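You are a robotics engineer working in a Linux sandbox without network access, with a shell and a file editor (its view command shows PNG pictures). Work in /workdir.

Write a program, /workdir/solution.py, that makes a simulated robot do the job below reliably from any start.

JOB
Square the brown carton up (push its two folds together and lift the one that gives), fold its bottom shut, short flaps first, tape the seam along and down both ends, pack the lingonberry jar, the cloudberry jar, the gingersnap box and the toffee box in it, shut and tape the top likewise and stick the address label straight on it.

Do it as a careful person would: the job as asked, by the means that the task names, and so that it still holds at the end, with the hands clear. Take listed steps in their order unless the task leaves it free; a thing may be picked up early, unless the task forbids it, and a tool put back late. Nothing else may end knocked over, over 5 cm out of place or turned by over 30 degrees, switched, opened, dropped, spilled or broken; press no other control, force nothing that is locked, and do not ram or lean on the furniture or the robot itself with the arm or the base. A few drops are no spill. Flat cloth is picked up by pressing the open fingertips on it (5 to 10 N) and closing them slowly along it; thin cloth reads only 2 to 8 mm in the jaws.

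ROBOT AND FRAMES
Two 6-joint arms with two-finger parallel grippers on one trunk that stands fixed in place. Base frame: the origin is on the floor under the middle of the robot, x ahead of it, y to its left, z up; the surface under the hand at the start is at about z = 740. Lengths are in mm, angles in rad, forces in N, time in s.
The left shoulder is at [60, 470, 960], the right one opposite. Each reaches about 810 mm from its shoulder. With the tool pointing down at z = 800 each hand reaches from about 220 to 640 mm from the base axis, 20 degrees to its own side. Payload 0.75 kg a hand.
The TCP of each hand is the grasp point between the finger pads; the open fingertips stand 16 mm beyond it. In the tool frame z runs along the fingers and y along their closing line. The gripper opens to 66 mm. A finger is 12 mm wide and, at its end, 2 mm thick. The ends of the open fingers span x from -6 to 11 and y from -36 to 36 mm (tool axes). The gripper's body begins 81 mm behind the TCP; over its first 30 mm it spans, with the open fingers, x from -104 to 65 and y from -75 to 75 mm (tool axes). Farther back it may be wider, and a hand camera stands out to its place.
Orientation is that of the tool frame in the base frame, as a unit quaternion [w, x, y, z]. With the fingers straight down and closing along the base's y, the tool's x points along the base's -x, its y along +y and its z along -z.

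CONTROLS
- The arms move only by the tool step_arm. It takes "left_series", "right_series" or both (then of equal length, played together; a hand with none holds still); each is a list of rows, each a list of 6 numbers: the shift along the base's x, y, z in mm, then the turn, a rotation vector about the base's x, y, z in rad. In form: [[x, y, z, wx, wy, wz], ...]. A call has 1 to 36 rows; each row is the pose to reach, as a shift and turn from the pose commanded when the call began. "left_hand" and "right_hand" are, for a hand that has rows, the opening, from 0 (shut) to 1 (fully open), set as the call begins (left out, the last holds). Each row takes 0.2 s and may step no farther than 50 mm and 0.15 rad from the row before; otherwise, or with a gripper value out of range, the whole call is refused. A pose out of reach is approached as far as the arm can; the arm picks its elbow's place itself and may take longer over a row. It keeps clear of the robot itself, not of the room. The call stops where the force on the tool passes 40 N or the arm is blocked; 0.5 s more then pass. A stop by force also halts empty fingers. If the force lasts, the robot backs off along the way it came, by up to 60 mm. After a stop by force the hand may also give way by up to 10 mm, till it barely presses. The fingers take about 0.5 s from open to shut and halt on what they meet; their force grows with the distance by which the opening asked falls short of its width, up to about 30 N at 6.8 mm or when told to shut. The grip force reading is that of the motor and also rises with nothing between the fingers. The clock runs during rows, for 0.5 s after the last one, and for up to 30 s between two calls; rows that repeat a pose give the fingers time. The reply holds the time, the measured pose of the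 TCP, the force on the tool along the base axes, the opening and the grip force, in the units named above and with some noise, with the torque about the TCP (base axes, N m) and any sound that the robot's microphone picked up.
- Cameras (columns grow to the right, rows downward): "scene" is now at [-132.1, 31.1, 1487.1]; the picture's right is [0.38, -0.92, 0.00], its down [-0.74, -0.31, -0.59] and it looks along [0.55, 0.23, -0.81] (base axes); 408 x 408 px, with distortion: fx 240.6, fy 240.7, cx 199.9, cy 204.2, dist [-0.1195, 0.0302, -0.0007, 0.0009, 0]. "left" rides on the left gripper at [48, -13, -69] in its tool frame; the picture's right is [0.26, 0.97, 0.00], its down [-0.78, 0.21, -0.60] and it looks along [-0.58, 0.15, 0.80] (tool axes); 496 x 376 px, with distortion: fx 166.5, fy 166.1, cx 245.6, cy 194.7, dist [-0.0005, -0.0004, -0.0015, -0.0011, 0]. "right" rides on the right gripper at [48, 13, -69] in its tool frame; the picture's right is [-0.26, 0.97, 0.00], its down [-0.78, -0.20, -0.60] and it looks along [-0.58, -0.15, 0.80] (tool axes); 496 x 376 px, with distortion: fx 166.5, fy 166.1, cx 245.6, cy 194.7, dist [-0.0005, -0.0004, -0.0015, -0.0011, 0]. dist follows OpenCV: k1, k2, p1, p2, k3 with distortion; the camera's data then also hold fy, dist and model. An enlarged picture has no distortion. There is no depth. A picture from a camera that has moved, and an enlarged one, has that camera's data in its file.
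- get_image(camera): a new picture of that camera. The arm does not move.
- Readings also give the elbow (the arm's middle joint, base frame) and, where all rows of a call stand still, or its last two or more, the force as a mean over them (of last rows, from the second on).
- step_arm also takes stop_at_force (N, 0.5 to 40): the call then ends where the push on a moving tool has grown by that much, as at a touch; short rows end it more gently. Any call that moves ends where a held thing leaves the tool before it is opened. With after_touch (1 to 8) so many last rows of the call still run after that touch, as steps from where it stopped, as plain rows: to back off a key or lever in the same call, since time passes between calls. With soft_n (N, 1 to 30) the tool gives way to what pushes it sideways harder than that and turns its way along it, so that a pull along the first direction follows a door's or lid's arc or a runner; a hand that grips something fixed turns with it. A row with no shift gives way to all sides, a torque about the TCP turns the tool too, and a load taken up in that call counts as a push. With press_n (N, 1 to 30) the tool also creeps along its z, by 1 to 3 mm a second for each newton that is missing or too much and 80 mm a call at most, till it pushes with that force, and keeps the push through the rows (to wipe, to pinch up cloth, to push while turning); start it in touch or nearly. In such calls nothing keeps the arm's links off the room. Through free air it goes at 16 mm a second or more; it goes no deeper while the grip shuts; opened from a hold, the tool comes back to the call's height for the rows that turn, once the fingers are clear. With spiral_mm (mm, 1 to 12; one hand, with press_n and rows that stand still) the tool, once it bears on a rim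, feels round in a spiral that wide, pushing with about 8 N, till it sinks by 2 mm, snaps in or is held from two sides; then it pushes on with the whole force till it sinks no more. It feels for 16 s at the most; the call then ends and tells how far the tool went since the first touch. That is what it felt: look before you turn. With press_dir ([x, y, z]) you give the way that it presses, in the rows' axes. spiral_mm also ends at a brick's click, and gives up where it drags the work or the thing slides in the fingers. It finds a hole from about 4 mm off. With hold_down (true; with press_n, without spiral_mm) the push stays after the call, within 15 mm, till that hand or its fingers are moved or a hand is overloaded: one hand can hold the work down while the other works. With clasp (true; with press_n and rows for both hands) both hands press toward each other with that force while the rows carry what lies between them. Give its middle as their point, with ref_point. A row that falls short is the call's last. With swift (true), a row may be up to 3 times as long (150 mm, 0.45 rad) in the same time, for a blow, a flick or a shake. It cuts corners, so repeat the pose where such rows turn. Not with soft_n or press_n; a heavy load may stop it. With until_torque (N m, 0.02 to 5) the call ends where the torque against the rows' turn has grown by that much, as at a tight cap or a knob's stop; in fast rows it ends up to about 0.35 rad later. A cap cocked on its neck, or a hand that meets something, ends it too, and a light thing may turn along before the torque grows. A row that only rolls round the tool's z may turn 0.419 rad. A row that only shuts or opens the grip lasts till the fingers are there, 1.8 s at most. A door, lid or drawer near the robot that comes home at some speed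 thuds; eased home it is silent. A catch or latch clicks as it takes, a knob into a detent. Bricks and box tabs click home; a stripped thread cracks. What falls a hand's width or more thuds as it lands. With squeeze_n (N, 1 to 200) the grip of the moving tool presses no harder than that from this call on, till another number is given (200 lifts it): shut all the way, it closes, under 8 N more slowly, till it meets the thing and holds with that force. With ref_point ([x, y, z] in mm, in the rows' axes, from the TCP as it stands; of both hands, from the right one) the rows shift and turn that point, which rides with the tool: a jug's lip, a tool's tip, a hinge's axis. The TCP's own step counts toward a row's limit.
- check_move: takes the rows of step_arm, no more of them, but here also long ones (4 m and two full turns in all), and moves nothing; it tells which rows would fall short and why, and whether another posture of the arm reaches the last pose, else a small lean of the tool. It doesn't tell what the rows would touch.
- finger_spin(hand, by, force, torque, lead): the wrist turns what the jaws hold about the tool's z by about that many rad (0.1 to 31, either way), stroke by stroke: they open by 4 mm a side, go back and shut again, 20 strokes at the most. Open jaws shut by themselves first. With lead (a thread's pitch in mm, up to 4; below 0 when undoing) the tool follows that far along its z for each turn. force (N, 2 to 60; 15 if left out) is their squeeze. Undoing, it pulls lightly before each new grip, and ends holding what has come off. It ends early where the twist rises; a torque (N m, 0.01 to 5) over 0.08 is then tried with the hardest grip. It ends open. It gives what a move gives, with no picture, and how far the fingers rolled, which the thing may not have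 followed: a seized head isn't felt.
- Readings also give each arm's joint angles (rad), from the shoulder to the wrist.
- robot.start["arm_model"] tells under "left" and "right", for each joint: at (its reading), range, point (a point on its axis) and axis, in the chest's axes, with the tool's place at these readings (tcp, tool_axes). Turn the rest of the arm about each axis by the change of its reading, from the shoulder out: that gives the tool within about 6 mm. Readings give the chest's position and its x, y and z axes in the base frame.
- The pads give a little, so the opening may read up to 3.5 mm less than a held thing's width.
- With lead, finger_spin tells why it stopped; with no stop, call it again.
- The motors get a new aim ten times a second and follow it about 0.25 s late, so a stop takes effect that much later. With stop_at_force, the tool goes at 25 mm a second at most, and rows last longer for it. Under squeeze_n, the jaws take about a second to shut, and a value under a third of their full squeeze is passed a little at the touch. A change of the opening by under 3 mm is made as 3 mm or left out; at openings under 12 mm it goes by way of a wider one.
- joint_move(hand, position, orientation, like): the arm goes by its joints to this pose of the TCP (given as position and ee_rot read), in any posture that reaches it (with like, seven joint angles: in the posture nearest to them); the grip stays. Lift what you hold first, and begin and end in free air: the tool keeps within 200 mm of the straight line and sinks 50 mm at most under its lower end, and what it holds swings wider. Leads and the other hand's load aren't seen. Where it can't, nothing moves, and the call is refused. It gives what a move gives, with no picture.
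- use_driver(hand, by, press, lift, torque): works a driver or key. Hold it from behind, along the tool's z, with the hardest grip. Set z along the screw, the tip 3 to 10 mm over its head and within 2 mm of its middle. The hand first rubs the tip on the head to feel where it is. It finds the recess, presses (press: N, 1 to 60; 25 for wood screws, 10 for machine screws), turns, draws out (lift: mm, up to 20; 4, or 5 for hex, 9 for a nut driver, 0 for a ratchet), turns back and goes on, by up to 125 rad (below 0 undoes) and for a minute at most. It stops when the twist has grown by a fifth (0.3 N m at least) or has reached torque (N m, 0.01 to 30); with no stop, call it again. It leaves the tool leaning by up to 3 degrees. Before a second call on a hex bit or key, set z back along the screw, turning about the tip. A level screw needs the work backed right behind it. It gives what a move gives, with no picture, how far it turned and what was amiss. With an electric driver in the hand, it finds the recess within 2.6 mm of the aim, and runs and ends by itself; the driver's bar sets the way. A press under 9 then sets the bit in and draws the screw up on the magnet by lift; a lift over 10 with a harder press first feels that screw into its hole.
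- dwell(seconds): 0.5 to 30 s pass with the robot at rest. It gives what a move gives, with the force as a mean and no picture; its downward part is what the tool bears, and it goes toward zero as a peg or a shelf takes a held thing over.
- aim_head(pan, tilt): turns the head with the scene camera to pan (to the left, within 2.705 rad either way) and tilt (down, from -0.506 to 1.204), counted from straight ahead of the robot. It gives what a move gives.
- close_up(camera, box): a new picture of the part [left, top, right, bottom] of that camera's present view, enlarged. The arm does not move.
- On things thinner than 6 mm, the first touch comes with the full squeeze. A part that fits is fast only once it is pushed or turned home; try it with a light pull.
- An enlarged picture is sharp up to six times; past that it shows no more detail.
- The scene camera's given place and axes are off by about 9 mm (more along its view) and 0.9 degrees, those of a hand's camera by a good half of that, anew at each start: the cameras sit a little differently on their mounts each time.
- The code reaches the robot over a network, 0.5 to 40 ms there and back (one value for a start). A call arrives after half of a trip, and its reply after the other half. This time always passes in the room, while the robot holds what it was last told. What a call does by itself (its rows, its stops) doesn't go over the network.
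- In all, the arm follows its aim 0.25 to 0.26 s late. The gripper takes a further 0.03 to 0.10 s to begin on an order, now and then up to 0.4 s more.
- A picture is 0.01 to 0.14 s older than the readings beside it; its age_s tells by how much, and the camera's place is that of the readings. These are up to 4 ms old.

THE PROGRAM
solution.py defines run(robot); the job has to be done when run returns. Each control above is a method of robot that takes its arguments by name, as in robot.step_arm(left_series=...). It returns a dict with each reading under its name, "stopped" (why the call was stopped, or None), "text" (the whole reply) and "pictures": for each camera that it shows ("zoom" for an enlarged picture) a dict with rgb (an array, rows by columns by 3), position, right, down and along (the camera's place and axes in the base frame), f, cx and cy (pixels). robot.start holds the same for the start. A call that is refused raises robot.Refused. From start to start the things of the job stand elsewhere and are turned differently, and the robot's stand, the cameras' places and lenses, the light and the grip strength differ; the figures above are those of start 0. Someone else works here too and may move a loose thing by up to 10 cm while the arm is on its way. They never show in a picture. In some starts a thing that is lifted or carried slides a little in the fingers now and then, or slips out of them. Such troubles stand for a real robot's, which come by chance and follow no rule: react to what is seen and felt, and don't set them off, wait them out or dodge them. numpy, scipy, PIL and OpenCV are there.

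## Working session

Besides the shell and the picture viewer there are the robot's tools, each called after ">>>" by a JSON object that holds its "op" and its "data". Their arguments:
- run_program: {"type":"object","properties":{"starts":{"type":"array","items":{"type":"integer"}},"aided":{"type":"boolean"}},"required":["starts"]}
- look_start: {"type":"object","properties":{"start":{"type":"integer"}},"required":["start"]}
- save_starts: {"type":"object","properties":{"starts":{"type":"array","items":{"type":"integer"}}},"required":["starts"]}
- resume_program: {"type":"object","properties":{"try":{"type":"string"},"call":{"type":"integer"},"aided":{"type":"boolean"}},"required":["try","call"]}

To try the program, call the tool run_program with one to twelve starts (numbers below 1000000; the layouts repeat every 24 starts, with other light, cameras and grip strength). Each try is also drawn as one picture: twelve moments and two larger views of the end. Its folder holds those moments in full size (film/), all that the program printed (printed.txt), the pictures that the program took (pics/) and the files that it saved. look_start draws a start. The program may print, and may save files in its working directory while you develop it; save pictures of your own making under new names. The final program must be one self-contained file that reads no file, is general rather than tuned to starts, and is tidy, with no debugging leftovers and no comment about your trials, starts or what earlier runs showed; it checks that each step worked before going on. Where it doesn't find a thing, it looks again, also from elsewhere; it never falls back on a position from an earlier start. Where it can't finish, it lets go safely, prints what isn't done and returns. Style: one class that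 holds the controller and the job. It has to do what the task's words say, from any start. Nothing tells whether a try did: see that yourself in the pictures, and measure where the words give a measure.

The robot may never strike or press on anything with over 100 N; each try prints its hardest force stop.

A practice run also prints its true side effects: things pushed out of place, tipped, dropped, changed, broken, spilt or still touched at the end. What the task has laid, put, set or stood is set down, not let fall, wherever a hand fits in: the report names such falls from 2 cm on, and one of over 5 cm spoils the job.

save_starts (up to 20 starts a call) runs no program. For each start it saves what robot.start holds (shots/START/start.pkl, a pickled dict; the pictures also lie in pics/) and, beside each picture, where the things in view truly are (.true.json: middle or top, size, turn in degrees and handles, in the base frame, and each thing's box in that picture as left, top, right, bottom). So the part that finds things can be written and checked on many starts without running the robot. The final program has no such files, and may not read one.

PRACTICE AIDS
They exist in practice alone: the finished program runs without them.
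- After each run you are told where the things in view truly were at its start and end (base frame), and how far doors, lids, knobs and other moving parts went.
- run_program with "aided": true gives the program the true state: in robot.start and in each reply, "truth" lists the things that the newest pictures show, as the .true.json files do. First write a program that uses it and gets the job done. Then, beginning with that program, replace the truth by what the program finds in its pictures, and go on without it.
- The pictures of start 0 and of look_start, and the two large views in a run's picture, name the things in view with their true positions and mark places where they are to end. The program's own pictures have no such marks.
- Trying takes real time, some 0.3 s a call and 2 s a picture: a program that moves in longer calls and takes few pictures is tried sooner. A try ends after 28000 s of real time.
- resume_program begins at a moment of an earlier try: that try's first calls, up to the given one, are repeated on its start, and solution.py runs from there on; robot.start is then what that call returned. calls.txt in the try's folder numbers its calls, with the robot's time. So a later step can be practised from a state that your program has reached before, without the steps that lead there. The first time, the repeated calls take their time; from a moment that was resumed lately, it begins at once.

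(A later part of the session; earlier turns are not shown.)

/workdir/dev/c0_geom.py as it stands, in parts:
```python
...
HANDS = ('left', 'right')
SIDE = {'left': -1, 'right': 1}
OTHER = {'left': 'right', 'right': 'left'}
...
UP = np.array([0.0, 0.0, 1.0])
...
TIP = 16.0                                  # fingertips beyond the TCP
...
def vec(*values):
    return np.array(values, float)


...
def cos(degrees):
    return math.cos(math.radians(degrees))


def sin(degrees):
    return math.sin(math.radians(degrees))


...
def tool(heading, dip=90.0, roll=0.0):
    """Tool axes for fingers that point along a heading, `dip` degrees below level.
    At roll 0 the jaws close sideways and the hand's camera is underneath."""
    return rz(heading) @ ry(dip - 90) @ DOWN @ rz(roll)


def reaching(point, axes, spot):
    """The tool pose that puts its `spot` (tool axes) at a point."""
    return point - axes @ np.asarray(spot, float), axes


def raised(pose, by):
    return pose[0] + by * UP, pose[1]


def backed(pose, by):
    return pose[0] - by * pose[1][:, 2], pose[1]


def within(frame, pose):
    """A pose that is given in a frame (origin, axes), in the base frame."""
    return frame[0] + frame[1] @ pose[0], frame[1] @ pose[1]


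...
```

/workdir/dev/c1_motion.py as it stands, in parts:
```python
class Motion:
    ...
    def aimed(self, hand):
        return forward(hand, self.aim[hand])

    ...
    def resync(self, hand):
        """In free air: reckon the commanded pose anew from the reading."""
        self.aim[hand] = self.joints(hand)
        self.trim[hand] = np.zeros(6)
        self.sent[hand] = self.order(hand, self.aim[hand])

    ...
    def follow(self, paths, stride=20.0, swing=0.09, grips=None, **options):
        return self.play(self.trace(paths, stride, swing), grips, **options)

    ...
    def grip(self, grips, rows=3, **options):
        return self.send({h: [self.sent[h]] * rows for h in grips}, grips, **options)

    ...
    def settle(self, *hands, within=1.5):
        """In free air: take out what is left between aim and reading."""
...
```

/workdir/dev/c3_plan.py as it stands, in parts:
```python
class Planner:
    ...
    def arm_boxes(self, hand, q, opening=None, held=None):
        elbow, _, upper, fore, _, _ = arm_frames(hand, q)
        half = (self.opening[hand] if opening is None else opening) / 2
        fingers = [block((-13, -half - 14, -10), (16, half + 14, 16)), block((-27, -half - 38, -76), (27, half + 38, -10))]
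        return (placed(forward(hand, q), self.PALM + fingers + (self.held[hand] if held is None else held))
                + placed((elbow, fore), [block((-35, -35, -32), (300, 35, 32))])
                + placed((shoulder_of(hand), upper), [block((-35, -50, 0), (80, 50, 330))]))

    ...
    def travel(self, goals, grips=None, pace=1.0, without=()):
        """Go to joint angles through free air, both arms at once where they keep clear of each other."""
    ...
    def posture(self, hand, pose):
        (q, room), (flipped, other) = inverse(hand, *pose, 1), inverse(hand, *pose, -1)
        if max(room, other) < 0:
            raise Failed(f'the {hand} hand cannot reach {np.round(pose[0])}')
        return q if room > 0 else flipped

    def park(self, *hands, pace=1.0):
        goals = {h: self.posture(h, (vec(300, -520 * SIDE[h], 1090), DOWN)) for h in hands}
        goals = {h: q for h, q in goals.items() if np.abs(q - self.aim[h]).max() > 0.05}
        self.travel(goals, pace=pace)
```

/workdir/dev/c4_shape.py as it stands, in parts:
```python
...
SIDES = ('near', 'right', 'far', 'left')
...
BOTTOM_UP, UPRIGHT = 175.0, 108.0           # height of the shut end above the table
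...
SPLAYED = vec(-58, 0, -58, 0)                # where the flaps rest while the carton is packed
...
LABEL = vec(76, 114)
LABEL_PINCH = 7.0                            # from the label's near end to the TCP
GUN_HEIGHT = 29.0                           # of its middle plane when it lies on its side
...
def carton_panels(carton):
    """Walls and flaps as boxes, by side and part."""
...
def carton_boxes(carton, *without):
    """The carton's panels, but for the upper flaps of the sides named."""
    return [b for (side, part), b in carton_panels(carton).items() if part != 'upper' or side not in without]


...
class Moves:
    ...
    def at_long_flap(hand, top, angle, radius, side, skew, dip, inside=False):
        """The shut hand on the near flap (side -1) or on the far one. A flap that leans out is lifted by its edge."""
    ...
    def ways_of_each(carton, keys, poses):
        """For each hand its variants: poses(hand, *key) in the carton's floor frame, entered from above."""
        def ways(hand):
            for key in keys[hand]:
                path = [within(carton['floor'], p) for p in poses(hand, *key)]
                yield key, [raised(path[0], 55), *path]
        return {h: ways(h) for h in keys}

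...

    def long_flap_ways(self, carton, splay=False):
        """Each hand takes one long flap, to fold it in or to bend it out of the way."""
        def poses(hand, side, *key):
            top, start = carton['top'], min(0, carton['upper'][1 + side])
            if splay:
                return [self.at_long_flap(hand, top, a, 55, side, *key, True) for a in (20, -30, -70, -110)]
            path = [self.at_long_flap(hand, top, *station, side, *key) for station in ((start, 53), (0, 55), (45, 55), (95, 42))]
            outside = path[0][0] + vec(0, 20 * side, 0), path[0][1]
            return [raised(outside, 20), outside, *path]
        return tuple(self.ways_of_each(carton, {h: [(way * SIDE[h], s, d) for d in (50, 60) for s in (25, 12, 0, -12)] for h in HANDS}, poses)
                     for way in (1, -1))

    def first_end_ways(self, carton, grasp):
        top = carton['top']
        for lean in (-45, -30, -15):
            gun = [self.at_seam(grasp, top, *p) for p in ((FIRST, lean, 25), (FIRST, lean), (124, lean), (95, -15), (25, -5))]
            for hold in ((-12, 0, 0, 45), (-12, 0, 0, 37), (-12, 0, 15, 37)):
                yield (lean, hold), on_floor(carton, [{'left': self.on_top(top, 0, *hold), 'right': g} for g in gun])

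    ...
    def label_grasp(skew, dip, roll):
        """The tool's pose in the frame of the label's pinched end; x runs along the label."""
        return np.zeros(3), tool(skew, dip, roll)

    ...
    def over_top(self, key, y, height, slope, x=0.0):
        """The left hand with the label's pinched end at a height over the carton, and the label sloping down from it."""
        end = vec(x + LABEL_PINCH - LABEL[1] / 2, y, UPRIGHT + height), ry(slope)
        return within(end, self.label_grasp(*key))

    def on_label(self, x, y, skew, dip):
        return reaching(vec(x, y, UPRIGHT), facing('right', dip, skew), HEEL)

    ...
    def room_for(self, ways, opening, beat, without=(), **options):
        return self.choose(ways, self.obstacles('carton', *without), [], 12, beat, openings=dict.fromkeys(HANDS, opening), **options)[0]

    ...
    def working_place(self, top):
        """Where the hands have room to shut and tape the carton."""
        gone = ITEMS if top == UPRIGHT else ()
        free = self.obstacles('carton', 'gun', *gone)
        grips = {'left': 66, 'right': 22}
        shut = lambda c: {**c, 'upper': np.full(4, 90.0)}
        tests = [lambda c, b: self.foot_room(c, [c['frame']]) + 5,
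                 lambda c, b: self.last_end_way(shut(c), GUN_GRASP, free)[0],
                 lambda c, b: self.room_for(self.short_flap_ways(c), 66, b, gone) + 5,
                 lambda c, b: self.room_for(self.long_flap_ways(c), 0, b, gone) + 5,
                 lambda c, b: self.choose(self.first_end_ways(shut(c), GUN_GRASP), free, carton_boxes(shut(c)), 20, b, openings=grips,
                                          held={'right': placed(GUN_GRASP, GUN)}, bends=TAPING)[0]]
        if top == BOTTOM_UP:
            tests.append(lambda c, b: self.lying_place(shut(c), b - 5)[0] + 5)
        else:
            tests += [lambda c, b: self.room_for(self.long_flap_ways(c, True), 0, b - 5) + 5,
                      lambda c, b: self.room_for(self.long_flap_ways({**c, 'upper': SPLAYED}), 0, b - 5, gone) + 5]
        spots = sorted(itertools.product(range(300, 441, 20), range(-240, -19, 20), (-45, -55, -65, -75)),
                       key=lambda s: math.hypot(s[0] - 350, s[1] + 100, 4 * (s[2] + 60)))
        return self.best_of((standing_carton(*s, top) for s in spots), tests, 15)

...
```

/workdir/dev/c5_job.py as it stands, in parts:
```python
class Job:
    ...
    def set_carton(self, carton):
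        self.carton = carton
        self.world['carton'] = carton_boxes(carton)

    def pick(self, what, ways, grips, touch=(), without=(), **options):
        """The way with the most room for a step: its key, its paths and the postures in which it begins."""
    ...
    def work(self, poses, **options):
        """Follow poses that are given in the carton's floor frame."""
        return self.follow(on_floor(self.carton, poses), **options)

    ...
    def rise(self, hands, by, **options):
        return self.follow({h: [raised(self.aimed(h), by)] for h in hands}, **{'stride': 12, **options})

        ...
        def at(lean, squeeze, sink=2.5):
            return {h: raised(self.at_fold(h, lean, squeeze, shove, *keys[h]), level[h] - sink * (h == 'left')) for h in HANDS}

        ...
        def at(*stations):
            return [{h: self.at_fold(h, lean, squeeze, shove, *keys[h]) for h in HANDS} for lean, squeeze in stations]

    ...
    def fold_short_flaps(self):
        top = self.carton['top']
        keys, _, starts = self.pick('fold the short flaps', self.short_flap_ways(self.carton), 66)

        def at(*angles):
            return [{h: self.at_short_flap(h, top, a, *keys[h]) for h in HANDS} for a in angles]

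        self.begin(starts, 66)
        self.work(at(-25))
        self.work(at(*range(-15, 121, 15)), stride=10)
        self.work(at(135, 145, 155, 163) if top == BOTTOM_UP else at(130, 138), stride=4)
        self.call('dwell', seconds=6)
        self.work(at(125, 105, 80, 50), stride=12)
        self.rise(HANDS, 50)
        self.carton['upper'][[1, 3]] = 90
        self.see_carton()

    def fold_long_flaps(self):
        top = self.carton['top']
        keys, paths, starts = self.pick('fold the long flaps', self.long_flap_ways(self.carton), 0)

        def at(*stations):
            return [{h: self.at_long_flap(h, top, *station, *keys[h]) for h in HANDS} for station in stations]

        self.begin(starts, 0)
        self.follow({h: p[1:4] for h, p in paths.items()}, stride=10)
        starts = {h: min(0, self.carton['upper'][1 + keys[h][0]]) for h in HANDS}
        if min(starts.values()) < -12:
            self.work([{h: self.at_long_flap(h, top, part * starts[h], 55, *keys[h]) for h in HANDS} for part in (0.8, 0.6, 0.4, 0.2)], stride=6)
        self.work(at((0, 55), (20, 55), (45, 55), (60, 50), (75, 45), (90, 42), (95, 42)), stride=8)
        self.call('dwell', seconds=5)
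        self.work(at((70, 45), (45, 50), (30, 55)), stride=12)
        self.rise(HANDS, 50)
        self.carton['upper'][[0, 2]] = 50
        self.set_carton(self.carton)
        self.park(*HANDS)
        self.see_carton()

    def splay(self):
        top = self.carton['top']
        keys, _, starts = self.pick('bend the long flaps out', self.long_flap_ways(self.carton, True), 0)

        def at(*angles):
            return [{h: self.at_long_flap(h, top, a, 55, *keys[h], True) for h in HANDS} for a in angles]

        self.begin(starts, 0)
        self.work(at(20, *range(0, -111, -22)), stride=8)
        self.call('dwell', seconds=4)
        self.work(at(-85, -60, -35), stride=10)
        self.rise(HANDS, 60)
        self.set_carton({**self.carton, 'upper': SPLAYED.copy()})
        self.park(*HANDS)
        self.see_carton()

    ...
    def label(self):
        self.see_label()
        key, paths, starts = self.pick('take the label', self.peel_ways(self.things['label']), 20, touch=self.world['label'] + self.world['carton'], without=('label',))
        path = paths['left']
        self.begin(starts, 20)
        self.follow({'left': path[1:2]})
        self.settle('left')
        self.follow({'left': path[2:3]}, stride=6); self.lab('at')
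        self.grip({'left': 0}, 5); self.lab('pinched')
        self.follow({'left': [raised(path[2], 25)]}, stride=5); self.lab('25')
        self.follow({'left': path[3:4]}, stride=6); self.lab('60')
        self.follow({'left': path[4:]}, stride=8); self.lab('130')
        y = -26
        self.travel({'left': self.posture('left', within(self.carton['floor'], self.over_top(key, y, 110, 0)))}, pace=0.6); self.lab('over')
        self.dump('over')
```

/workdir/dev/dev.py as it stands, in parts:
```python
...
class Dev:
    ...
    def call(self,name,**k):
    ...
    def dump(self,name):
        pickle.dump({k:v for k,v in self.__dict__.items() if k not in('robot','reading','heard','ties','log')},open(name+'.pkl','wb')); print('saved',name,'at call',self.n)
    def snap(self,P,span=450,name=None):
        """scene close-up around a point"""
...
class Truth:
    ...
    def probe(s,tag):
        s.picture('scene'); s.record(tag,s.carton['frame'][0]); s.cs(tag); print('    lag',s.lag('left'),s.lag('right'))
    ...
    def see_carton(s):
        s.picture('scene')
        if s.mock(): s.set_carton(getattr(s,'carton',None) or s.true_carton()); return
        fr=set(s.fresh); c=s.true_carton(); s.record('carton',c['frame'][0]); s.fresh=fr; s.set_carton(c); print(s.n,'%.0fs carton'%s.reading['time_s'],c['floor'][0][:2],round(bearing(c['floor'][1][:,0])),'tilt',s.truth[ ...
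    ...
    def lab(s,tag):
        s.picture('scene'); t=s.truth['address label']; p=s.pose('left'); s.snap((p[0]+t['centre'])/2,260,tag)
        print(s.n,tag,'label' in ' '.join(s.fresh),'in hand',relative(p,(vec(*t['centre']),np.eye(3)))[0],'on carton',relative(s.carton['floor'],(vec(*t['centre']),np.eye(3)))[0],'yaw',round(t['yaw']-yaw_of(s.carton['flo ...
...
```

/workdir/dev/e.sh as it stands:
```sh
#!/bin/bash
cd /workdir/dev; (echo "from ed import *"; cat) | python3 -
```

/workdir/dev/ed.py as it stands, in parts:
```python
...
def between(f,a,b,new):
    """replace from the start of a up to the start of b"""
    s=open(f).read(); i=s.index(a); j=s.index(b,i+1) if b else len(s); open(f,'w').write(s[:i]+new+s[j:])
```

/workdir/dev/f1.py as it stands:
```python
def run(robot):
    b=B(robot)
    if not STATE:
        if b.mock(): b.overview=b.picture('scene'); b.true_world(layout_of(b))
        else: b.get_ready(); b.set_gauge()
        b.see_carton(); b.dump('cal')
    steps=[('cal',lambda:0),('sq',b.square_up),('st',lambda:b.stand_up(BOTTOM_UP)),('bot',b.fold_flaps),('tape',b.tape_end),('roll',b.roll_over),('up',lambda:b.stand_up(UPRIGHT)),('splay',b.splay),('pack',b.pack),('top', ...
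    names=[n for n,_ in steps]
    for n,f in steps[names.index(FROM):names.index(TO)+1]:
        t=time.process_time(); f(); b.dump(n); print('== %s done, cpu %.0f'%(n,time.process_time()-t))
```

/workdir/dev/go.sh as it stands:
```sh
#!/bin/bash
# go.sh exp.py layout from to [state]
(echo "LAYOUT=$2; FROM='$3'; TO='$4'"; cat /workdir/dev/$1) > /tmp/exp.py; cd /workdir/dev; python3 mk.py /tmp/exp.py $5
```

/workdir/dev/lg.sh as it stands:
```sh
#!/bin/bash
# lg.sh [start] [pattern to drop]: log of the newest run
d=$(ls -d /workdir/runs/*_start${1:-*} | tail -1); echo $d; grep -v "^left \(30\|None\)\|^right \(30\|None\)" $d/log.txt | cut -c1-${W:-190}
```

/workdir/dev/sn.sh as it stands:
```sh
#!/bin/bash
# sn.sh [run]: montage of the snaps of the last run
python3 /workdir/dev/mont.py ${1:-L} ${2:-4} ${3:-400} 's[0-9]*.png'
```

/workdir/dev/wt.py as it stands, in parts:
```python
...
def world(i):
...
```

```bash
cd /workdir/dev; W=200 ./lg.sh 125
```

```text
/workdir/runs/074_start125
fold the short flaps {'left': (-12,), 'right': (0,)} 8
138 [(123.7,), (129.6,)] [363.8, -149.0, 767.0] [293.8, -46.3, 765.0] [-2.7  4.  -6.9] [ 1.7 -1.2 -0.7]
rest [(74.9,), (79.8,)] [362.8, -149.0, 767.0] [293.8, -46.3, 765.0] [-1.4  1.2 -3. ] [ 0.7 -0.3  0.1]
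later [(74.9,), (79.8,)] [362.8, -149.0, 767.0] [293.8, -46.3, 765.0] [ 0.6 -0.8 -2.8] [-1.4  0.6 -3.4]
148 [(136.1,), (136.3,)] [363.8, -149.0, 767.0] [293.8, -46.3, 765.0] [-2.5  3.6 -5.5] [ 4.  -3.  -0.8]
rest [(78.6,), (81.1,)] [363.8, -149.0, 767.0] [293.8, -46.3, 765.0] [-0.6  0.8 -2.3] [-0.3 -0.2  0.1]
later [(78.6,), (81.1,)] [363.8, -149.0, 767.0] [293.8, -46.3, 765.0] [ 0.1 -1.2 -3.6] [-2.6 -0.6 -3.2]
156 [(142.5,), (136.8,)] [363.8, -150.0, 767.0] [293.8, -46.3, 764.0] [-2.9  4.  -6.3] [ 5.9 -7.5 -4.4]
rest [(85.8,), (82.7,)] [363.8, -149.0, 767.0] [293.8, -46.3, 765.0] [-1.   1.7 -2.3] [0.8 0.3 0.4]
later [(85.8,), (82.7,)] [363.8, -149.0, 767.0] [293.8, -46.3, 765.0] [ 0.8  0.2 -2.5] [-1.3  0.3 -2.7]
162 [(142.9,), (137.1,)] [363.8, -150.0, 767.0] [293.8, -46.3, 764.0] [-5.   8.4 -8.9] [  8.7 -10.9  -6. ]
rest [(86.7,), (83.0,)] [363.8, -149.0, 767.0] [293.8, -45.3, 765.0] [ 0.1  1.5 -3.5] [-0.5 -0.6  0.7]
later [(86.7,), (83.0,)] [363.8, -149.0, 767.0] [293.8, -45.3, 765.0] [ 0.8 -0.8 -3.4] [-2.2 -0.6 -2.6]
END
```

```bash
cd /workdir/dev; ./e.sh <<'EOF'
between('c4_shape.py',"    def long_flap_ways(","    def first_end_ways(",'''    def long_flap_path(self, carton, hand, side, skew, dip, x=0.0):
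        top, start = carton['top'], min(0, carton['upper'][1 + side])
        stations = [(part * start, 55) for part in (1, 0.7, 0.35) if start < -12 or part == 1]
        stations += [(0, 55), (20, 55), (45, 55), (60, 50), (75, 45), (95, 42)]
        path = [self.at_long_flap(hand, top, *station, side, skew, dip) for station in stations]
        outside = path[0][0] + vec(0, 20 * side, -2), path[0][1]
        return [within(carton['floor'], (p + vec(SIDE[hand] * x, 0, 0), r)) for p, r in (raised(outside, 70), outside, *path)]

    def long_flap_ways(self, carton, hand, side):
        for dip, skew in itertools.product((50, 60), (12, 0, 25, -12)):
            yield (skew, dip), {hand: self.long_flap_path(carton, hand, side, skew, dip)}

    def first_flap_ways(self, carton):
        """One open hand keeps both short flaps down, while the other one folds a long flap over them."""
        for dip, (hand, side), (lean, way), skew in itertools.product(
                (50, 40), [(h, s) for s in (-1, 1) for h in HANDS], ((90, -1), (80, 1), (90, 1), (80, -1)), (0, 12, -12)):
            hold = within(carton['floor'], reaching(vec(0, -26 * side, carton['top'] - 14), tool(90 * way * side, lean), (5, 0, TIP)))
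            yield (hand, side, skew, dip), {hand: self.long_flap_path(carton, hand, side, skew, dip, 62), OTHER[hand]: [raised(hold, 85), hold]}

    def splay_ways(self, carton):
        """Each hand bends one long flap out of the way."""
        return tuple(self.ways_of_each(carton, {h: [(way * SIDE[h], s, d) for d in (50, 60) for s in (25, 12, 0, -12)] for h in HANDS},
                                       lambda h, *key: [self.at_long_flap(h, carton['top'], a, 55, *key, True) for a in (20, -30, -70, -110)])
                     for way in (1, -1))

''')
between('c5_job.py',"    def fold_long_flaps(self):","    def splay(self):",'''    def fold_long_flaps(self):
        top, flaps = self.carton['top'], carton_panels(self.carton)
        (first, side, *key), paths, starts = self.pick('fold a long flap', self.first_flap_ways(self.carton), 40, carton_boxes(self.carton, *SIDES))
        second = OTHER[first]
        self.travel(starts, {first: 0, second: 66})
        self.follow({h: p[1:2] for h, p in paths.items()}, stride=10); self.probe('held')
        self.follow({first: paths[first][2:]}, stride=8); self.probe('first')
        self.follow({second: paths[second][:1]}, stride=12)
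        self.carton['upper'][1 + side] = 90
        self.set_carton(self.carton)
        self.world['arm'] = self.arm_boxes(first, self.aim[first])
        _, path, starts = self.pick('fold the other long flap', self.long_flap_ways(self.carton, second, -side), 0)
        del self.world['arm']
        paths.update(path)
        self.travel(starts, {second: 0})
        self.follow({second: paths[second][1:]}, stride=8); self.probe('second')
        self.call('dwell', seconds=3)
        self.follow({h: [p[-2], p[-4], raised(p[-5], 10), raised(p[-5], 50)] for h, p in paths.items()}, stride=12)
        self.carton['upper'][[0, 2]] = 50
        self.set_carton(self.carton)
        self.park(*HANDS)
        self.see_carton()

''')
sub('c5_job.py',"self.long_flap_ways(self.carton, True), 0)","self.splay_ways(self.carton), 0)")
sub('c5_job.py',"at(130, 138), stride=4)\n        self.call('dwell', seconds=6)","at(135, 144), stride=4)\n        self.call('dwell', seconds=4)")
sub('c4_shape.py',"lambda c, b: self.room_for(self.long_flap_ways(c), 0, b, gone) + 5,","lambda c, b: self.room_for(self.first_flap_ways({**c, 'upper': SPLAYED * (top == UPRIGHT)}), 40, b - 5, gone) + 5,")
sub('c4_shape.py','''            tests += [lambda c, b: self.room_for(self.long_flap_ways(c, True), 0, b - 5) + 5,
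                      lambda c, b: self.room_for(self.long_flap_ways({**c, 'upper': SPLAYED}), 0, b - 5, gone) + 5]''','''            tests.append(lambda c, b: self.room_for(self.splay_ways(c), 0, b - 5) + 5)''')
EOF
./go.sh f1.py 8 top label p125.pkl; python3 mock.py 5 v | grep -v "lag\|stick\|^[0-9]" | head -5; cp ../runs/066_start125/st.pkl s125.pkl;  ./go.sh f1.py 8 bot bot s125.pkl; python3 mock.py 5 v | grep -v "lag\|stick\|^[0-9]" | head -5; ./go.sh f1.py 8 top label p125.pkl;
```

```text
fold the short flaps {'left': (-12,), 'right': (0,)} 8
fold a long flap ('left', -1, 12, 40) 20
fold the other long flap (-12, 50) 24
saved top at call 410
== top done, cpu 1
fold the short flaps {'left': (0,), 'right': (0,)} 40
fold a long flap ('left', -1, 12, 50) 20
fold the other long flap (-12, 50) 23
saved bot at call 129
== bot done, cpu 1
```

>>> {"op": "resume_program", "data": {"try": "072_start125", "call": 384, "aided": true}}

```text
start 125: the program ran to its end; ended at 925 s after 133 calls; force stops 0; side effects: parcel label is still touched; picture: runs/075_start125/film.png
truly, at the start (base frame, mm): brown carton middle [440.0, -160.0, 742.0], turned -99.0 degrees; lingonberry jar middle [428.0, 331.0, 781.0], turned -86.0 degrees; brown carton inside top [396.0, -153.0, 813.0], turned -99.0 degrees; cloudberry jar middle [435.0, 221.0, 781.0], turned -86.0 degrees; gingersnap box middle [342.0, 325.0, 768.0], turned -86.0 degrees; toffee box middle [349.0, 215.0, 765.0], turned -86.0 degrees; address label middle [534.0, 130.0, 815.0], turned -90.0 degrees; brown carton left bottom flap middle [363.0, -117.0, 748.0], turned to 0.0 degrees (shut 90.0, open 0.0); brown carton front bottom flap middle [355.0, -147.0, 742.0], turned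 to 0.0 degrees (shut 90.0, open 0.0); brown carton left wall middle [445.0, -130.0, 748.0], turned to 2.0 degrees (shut 90.0, open 0.0); preserve board middle [390.0, 273.0, 744.0], turned -86.0 degrees; brown carton left top flap middle [526.0, -142.0, 748.0], turned to 0.0 degrees (shut 90.0, open 0.0); brown carton back bottom flap middle [334.0, -285.0, 751.0], turned to 0.0 degrees (shut 90.0, open 0.0); brown carton front top flap middle [526.0, -173.0, 742.0], turned to 0.0 degrees (shut 90.0, open 0.0); brown carton back wall middle [419.0, -298.0, 751.0], turned to 178.0 degrees (shut 90.0, open 0.0); label feeder middle [560.0, 130.0, 777.0], turned -90.0 degrees
truly, at the end (base frame, mm): brown carton middle [376.0, -66.0, 792.0], turned -55.0 degrees; address label middle [292.0, -113.0, 932.0], turned -144.0 degrees; brown carton left top flap middle [278.0, -52.0, 839.0], turned to 90.0 degrees (shut 90.0, open 0.0); brown carton back top flap middle [286.0, -126.0, 843.0], turned to 90.2 degrees (shut 90.0, open 0.0); brown carton front top flap middle [346.0, -86.0, 843.0], turned to 90.3 degrees (shut 90.0, open 0.0); brown carton right top flap middle [354.0, -160.0, 839.0], turned to 90.0 degrees (shut 90.0, open 0.0); brown carton left wall middle [258.0, -22.0, 792.0], turned to 90.4 degrees (shut 90.0, open 0.0); brown carton back wall middle [257.0, -146.0, 792.0], turned to 89.6 degrees (shut 90.0, open 0.0); brown carton right wall middle [374.0, -190.0, 792.0], turned to 90.4 degrees (shut 90.0, open 0.0); blue tape gun middle [423.0, -495.0, 769.0], turned 11.0 degrees; label feeder middle [560.0, 130.0, 777.0], turned -90.0 degrees; preserve board middle [390.0, 273.0, 744.0], turned -86.0 degrees
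truly, parts that move: brown carton left bottom flap turns from 90 (shut) to 0 (open) degrees: 0 at the start, 0 to 89.9 on the way, 89.8 at the end; brown carton front bottom flap turns from 90 (shut) to 0 (open) degrees: 0 at the start, 0 to 90.2 on the way, 90 at the end; brown carton left wall turns from 90 (shut) to 0 (open) degrees: 2 at the start, 2 to 90.4 on the way, 90.4 at the end; brown carton left top flap turns from 90 (shut) to 0 (open) degrees: 0 at the start, 0 to 130.8 on the way, 90 at the end; brown carton back bottom flap turns from 90 (shut) to 0 (open) degrees: 0 at the start, 0 to 90.1 on the way, 90 at the end; brown carton front top flap turns from 90 (shut) to 0 (open) degrees: 0 at the start, -56.4 to 90.3 on the way, 90.3 at the end; brown carton back wall turns from 90 (shut) to 0 (open) degrees: 178 at the start, 89.6 to 178 on the way, 89.6 at the end; brown carton right top flap turns from 90 (shut) to 0 (open) degrees: 0.4 at the start, 0.4 to 133.2 on the way, 90 at the end
END
```

```bash
cd /workdir/dev; W=180 ./lg.sh 125 | grep -v "heard: rip$\|stick.*[0-9] $"; ./sn.sh L 6 266
```

```text
/workdir/runs/075_start125
fold the short flaps {'left': (-12,), 'right': (0,)} 8
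393 706s carton [ 312.1 -104.2] -56 tilt 90 lean 89.6 [-56.2  77.6 -56.4  75.9]
fold a long flap ('left', -1, 12, 40) 20
398 held 713s ([371.6, -64.1, 792.0], np.float64(-55.6), 90) baTF=-56 baW=89 frBF=90 frTF=-56 leBF=89 leTF=96 leW=90 riBF=89 riTF=86 riW=90
    lag [-0.  -0.2 -1.8] [ 3.2 -4.3 -2.1]
401 first 719s ([372.6, -64.1, 792.0], np.float64(-55.6), 90) baTF=73 baW=89 frBF=90 frTF=-56 leTF=98 leW=90 riTF=88 riW=90
    lag [  2.5   5.5 -10.7] [ 3.5 -3.8  1.1]
fold the other long flap (-12, 50) 24
406 second 733s ([371.6, -65.1, 792.0], np.float64(-55.6), 90) baTF=80 baW=89 frBF=90 frTF=85 leTF=89 leW=90 riTF=89 riW=90
    lag [ 1.2  1.9 -5.9] [-2.4 -2.1 -4.6]
411 744s carton [ 312.1 -105.2] -56 tilt 90 lean 89.6 [40.2 86.5 42.6 86.2]
saved top at call 411
== top done, cpu 1
412 gun [421.2, -506.6, 769.0] 6.4 0
take the tape gun (0, -1) 21
tape the right end (-45, (-12, 0, 0, 45)) 24
429 787s carton [ 312.1 -105.2] -56 tilt 90 lean 89.6 [83.1 89.5 87.1 89.4]
430  grasp: roller [183.4  35.8  -3.3] turn [-0.  -1.4  0.8] q [  4.  25. 141. -32. -78.  52.] w 21.7
437 stuck aim [102.5  -4.   73.2] read [113.8   1.3  72.2] true [114.8  -0.3  70.4] phi -43 side -1 | cart [0. 0.] -56 90 [88.1 90.2]
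439 wall aim [100.5  -5.  103.4] read [112.   -1.6  97.1] true [114.1  -1.   93.4] phi -41 side -1 | cart [0. 0.] -56 90 [88.4 90.3]
446 top aim [ 90.   -4.2 111. ] read [ 88.3   1.3 118.4] true [ 88.8   2.2 117.4] phi -15 side -1 | cart [0. 0.] -56 90 [90.3 90.3]
449 way aim [ 25.   -6.8 109. ] read [ 24.3   1.1 118. ] true [ 23.1   2.1 116.7] phi -5 side -2 | cart [0. 0.] -56 90 [90.3 90.3]
  >> 452 heard: rip, rip
  >> 453 heard: rip, rip
455 way aim [-97.7  -6.4 109. ] read [-96.4   0.1 118.5] true [-98.8  -1.1 116.2] phi 15 side -1 | cart [0. 0.] -56 90 [90.3 90.2]
457 824s carton [ 312.1 -105.2] -56 tilt 90 lean 89.6 [90.3 90.  90.2 90. ]
last end 13.210168902068858 48 (10, 35, -30, 65)
459 hover aim [-126.5   -0.    67.2] read [-127.1    2.4   69.7] true [-128.6    0.9   67.9] phi 48 side -0 | cart [0. 0.] -56 90 [90.3 90.2]
saved held108 at call 461
472 stuck aim [-90.5  -1.4  67.2] read [-102.3   -0.2   67.1] true [-114.7   -4.    58.1] phi 42 side -0 | cart [ 3.  -0.9] -56 90 [90.2 90.3]
  >> 473 heard: snap, rip
474 down aim [-88.5  -1.2  55.2] read [-101.1   -0.2   55.5] true [-113.4   -1.9   45.9] phi 42 side -0 | cart [ 3.  -0.9] -56 90 [90.2 90.3]
  >> 478 heard: snap
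479 up aim [-130.5   -1.1  205.2] read [-131.9    1.7  206.1] true [-144.3   -2.4  196.6] phi 44 side 0 | cart [ 4.4 -0.6] -56 90 [90.2 90.3]
saved taped108 at call 479
480  grasp: roller [180.4  51.1  -7.6] turn [0.  0.3 4.2] q [  96.   26.   85.   80.  -64. -115.] w 22.4
put the tape gun back (0, -1) 28
485  grasp: roller [179.1  36.3   2.7] turn [-0.  -1.9  1.1] q [-32.  22. 107.  42.  95. 124.] w 21.7
492 gun [416.3, -498.5, 769.0] 10.4 0
494 901s carton [ 314.1 -109.2] -56 tilt 90 lean 89.6 [90.2 90.  90.3 90. ]
saved tape2 at call 494
== tape2 done, cpu 4
take the label (0, 20, -90) 22
502 at True in hand [ -0.8 -17.3  46.4] on carton [-69.6 313.5  75. ] yaw -35 0 lag [-0.5  1.3  0.2] w 20.3
505 pinched True in hand [ -1.7 -11.8  46.7] on carton [-69.  314.3  81. ] yaw -34 0 lag [-3.   2.6 -9.7] w 0.3
508 25 True in hand [-1.9 -6.2 48.9] on carton [-72.6 314.5  89. ] yaw -34 14 lag [-1.1 -0.2 -0. ] w 0.0
511 60 True in hand [-1.7 12.4 48.4] on carton [-76.6 308.7 107. ] yaw -34 35 lag [-0.9 -0.5 -0.3] w 0.0
514 130 True in hand [-1.6 11.5 47.7] on carton [-78.2 309.9 178. ] yaw -34 34 lag [-1.3 -2.2 -0.2] w 0.0
517 over True in hand [-1.2 10.4 47.4] on carton [ -9.1 -24.1 192. ] yaw -89 35 lag [0.3 0.1 0.1] w 0.0
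saved over at call 517
saved label at call 517
== label done, cpu 0
END
(1596, 798) 14
```

View /workdir/pics/m.png

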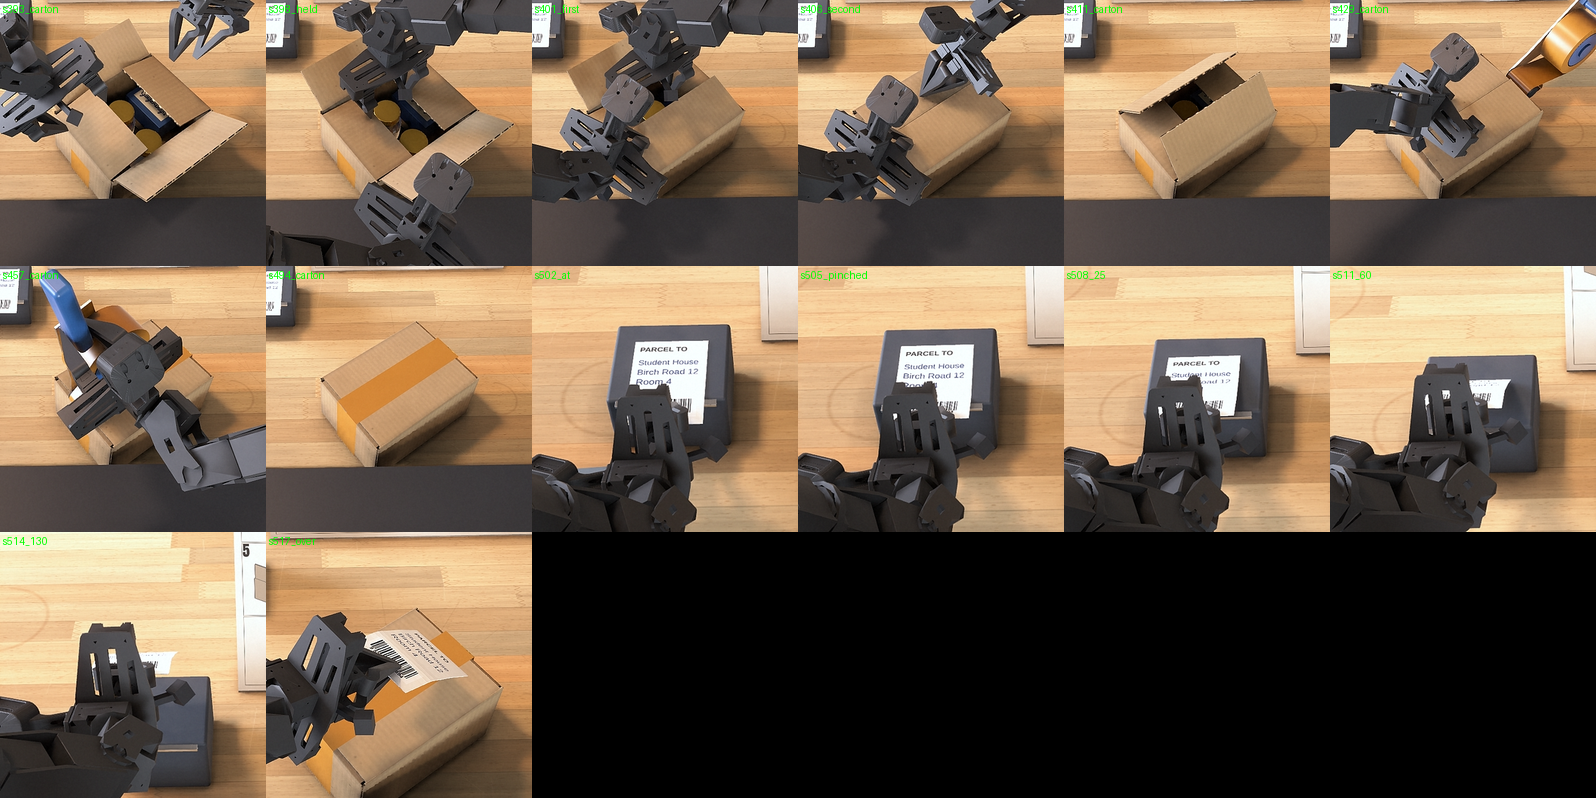

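```bash
cd /workdir/dev; ./e.sh <<'EOF'
sub('c4_shape.py',"LABEL_PINCH = 7.0                            # from the label's near end to the TCP","LABEL_PINCH = 14.0                          # how far the fingertips reach onto it")
sub('c4_shape.py',"        return np.zeros(3), tool(skew, dip, roll)","        return reaching(np.zeros(3), tool(skew, dip, roll), (4, 0, TIP))")
between('c5_job.py',"        self.follow({'left': path[2:3]}, stride=6); self.lab('at')","        self.dump('over')",'''        self.follow({'left': path[2:3]}, stride=6)
        self.grip({'left': 0}, 5); self.lab('pinched')
        self.follow({'left': path[3:]}, stride=6)
        y, free = -26, LABEL[1] - LABEL_PINCH
        self.travel({'left': self.posture('left', within(self.carton['floor'], self.over_top(key, y, 95, 0, 20)))}, pace=0.6)
        self.settle('left'); self.lab('over')
        self.dump('over')
        for angles in ((38, 32), (26, 20), (14, 8, 2)):
            self.work([{'left': self.over_top(key, y, free * sin(a), np.interp(a, (5, 30), (33 - key[1], 0)), free * (1 - cos(a)) - 2)} for a in angles], stride=5)
            self.lab('a%d' % angles[-1])
        wipe = lambda x, y, z=0: {'right': raised(self.on_label(x, y, 0, 55), z)}
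        self.travel({'right': self.posture('right', within(self.carton['floor'], wipe(45, y, 40)['right']))}, {'right': 40})
        self.work([wipe(45, y, 2)], stride=8)
        self.work([wipe(45, y), wipe(15, y)], stride=6, press_n=4, press_dir=[0, 0, -1]); self.lab('pressed')
        self.grip({'left': 13})
        self.follow({'left': [raised(backed(self.aimed('left'), 30), -8), raised(backed(self.aimed('left'), 60), 10)]}, stride=4); self.lab('out')
        self.park('left')
        self.work([wipe(-52, y)], stride=6, press_n=4, press_dir=[0, 0, -1])
        self.rise(['right'], 40)
        self.resync('right')
        self.park('right'); self.lab('end'); self.snap(self.carton['frame'][0] + 54 * UP, 300, 'end')
''')
sub('c5_job.py',"self.snap(self.carton['frame'][0] + 54 * UP, 300, 'end')\n        self.dump('over')","self.snap(self.carton['frame'][0] + 54 * UP, 300, 'end')")
sub('c4_shape.py',"carton['top'] - 14), tool(90 * way","carton['top'] - 19), tool(90 * way")
sub('dev.py',"s.snap((p[0]+t['centre'])/2,260,tag)","s.snap(vec(*t['centre']),240,tag)")
EOF
cp ../runs/075_start125/tape2.pkl t2125.pkl; ./go.sh f1.py 8 label label t2125.pkl; python3 mock.py 5
```

```text
 mock ok, 58 s
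```

>>> {"op": "resume_program", "data": {"try": "075_start125", "call": 493, "aided": true}}

```text
start 125: the program ran to its end; ended at 964 s after 41 calls; force stops 0; side effects: none; picture: runs/076_start125/film.png
truly, at the start (base frame, mm): brown carton middle [440.0, -160.0, 742.0], turned -99.0 degrees; lingonberry jar middle [428.0, 331.0, 781.0], turned -86.0 degrees; brown carton inside top [396.0, -153.0, 813.0], turned -99.0 degrees; cloudberry jar middle [435.0, 221.0, 781.0], turned -86.0 degrees; gingersnap box middle [342.0, 325.0, 768.0], turned -86.0 degrees; toffee box middle [349.0, 215.0, 765.0], turned -86.0 degrees; address label middle [534.0, 130.0, 815.0], turned -90.0 degrees; brown carton left bottom flap middle [363.0, -117.0, 748.0], turned to 0.0 degrees (shut 90.0, open 0.0); brown carton front bottom flap middle [355.0, -147.0, 742.0], turned to 0.0 degrees (shut 90.0, open 0.0); brown carton left wall middle [445.0, -130.0, 748.0], turned to 2.0 degrees (shut 90.0, open 0.0); preserve board middle [390.0, 273.0, 744.0], turned -86.0 degrees; brown carton left top flap middle [526.0, -142.0, 748.0], turned to 0.0 degrees (shut 90.0, open 0.0); brown carton back bottom flap middle [334.0, -285.0, 751.0], turned to 0.0 degrees (shut 90.0, open 0.0); brown carton front top flap middle [526.0, -173.0, 742.0], turned to 0.0 degrees (shut 90.0, open 0.0); brown carton back wall middle [419.0, -298.0, 751.0], turned to 178.0 degrees (shut 90.0, open 0.0); label feeder middle [560.0, 130.0, 777.0], turned -90.0 degrees
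truly, at the end (base frame, mm): brown carton middle [357.0, -37.0, 792.0], turned -65.0 degrees; address label middle [273.0, -73.0, 845.0], turned -153.0 degrees; blue tape gun middle [423.0, -495.0, 769.0], turned 11.0 degrees; preserve board middle [390.0, 273.0, 744.0], turned -86.0 degrees
truly, parts that move: brown carton left bottom flap turns from 90 (shut) to 0 (open) degrees: 0 at the start, 0 to 89.9 on the way, 89.7 at the end; brown carton front bottom flap turns from 90 (shut) to 0 (open) degrees: 0 at the start, 0 to 90.2 on the way, 90 at the end; brown carton left wall turns from 90 (shut) to 0 (open) degrees: 2 at the start, 2 to 90.4 on the way, 90.4 at the end; brown carton left top flap turns from 90 (shut) to 0 (open) degrees: 0 at the start, 0 to 130.8 on the way, 89.9 at the end; brown carton back bottom flap turns from 90 (shut) to 0 (open) degrees: 0 at the start, 0 to 90.1 on the way, 90 at the end; brown carton front top flap turns from 90 (shut) to 0 (open) degrees: 0 at the start, -56.4 to 90.3 on the way, 90.2 at the end; brown carton back wall turns from 90 (shut) to 0 (open) degrees: 178 at the start, 89.6 to 178 on the way, 89.6 at the end; brown carton right top flap turns from 90 (shut) to 0 (open) degrees: 0.4 at the start, 0.4 to 133.2 on the way, 89.9 at the end
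END
```

```bash
cd /workdir/dev; W=180 ./lg.sh 125; ./sn.sh L 5 320
```

```text
/workdir/runs/076_start125
take the label (0, 20, -90) 27
503 pinched True in hand [  3.2 -14.1  55. ] on carton [-69.6 313.5  78. ] yaw -34 0 lag [-1.4  1.6 -2.8] w 1.8
509 over True in hand [ 4.4  9.8 56.5] on carton [ 10.7 -27.  180. ] yaw -90 35 lag [ 1.  -0.4 -0.2] w 0.0
saved over at call 509
512 a32 True in hand [ 4.3 11.3 56.8] on carton [  5.4 -20.8 136. ] yaw -89 35 lag [-4.  -1.6 -0.2] w 0.0
515 a20 True in hand [ 3.5 -3.  58.3] on carton [  0.7 -18.7 126. ] yaw -88 23 lag [-4.2 -2.7  0.7] w 0.0
518 a2 True in hand [  3.7 -21.   52.1] on carton [ -1.3 -19.7 115. ] yaw -89 0 lag [-4.6 -1.  -5.3] w 0.0
523 pressed True in hand [  3.7 -20.5  52.1] on carton [  0.1 -19.5 115. ] yaw -89 0 lag [-5.8  0.2 -5.5] w 0.0
527 out True in hand [  3.4  -6.7 117.6] on carton [ -4.9 -19.7 105. ] yaw -89 0 lag [-2.9 -0.1 -0.7] w 12.9
534 end True in hand [  41.  -595.1  246.6] on carton [-52.8 -16.7 105. ] yaw -98 0 lag [-0.1  0.3 -3.9] w 12.9
saved label at call 535
== label done, cpu 1
END
(1600, 640) 9
```

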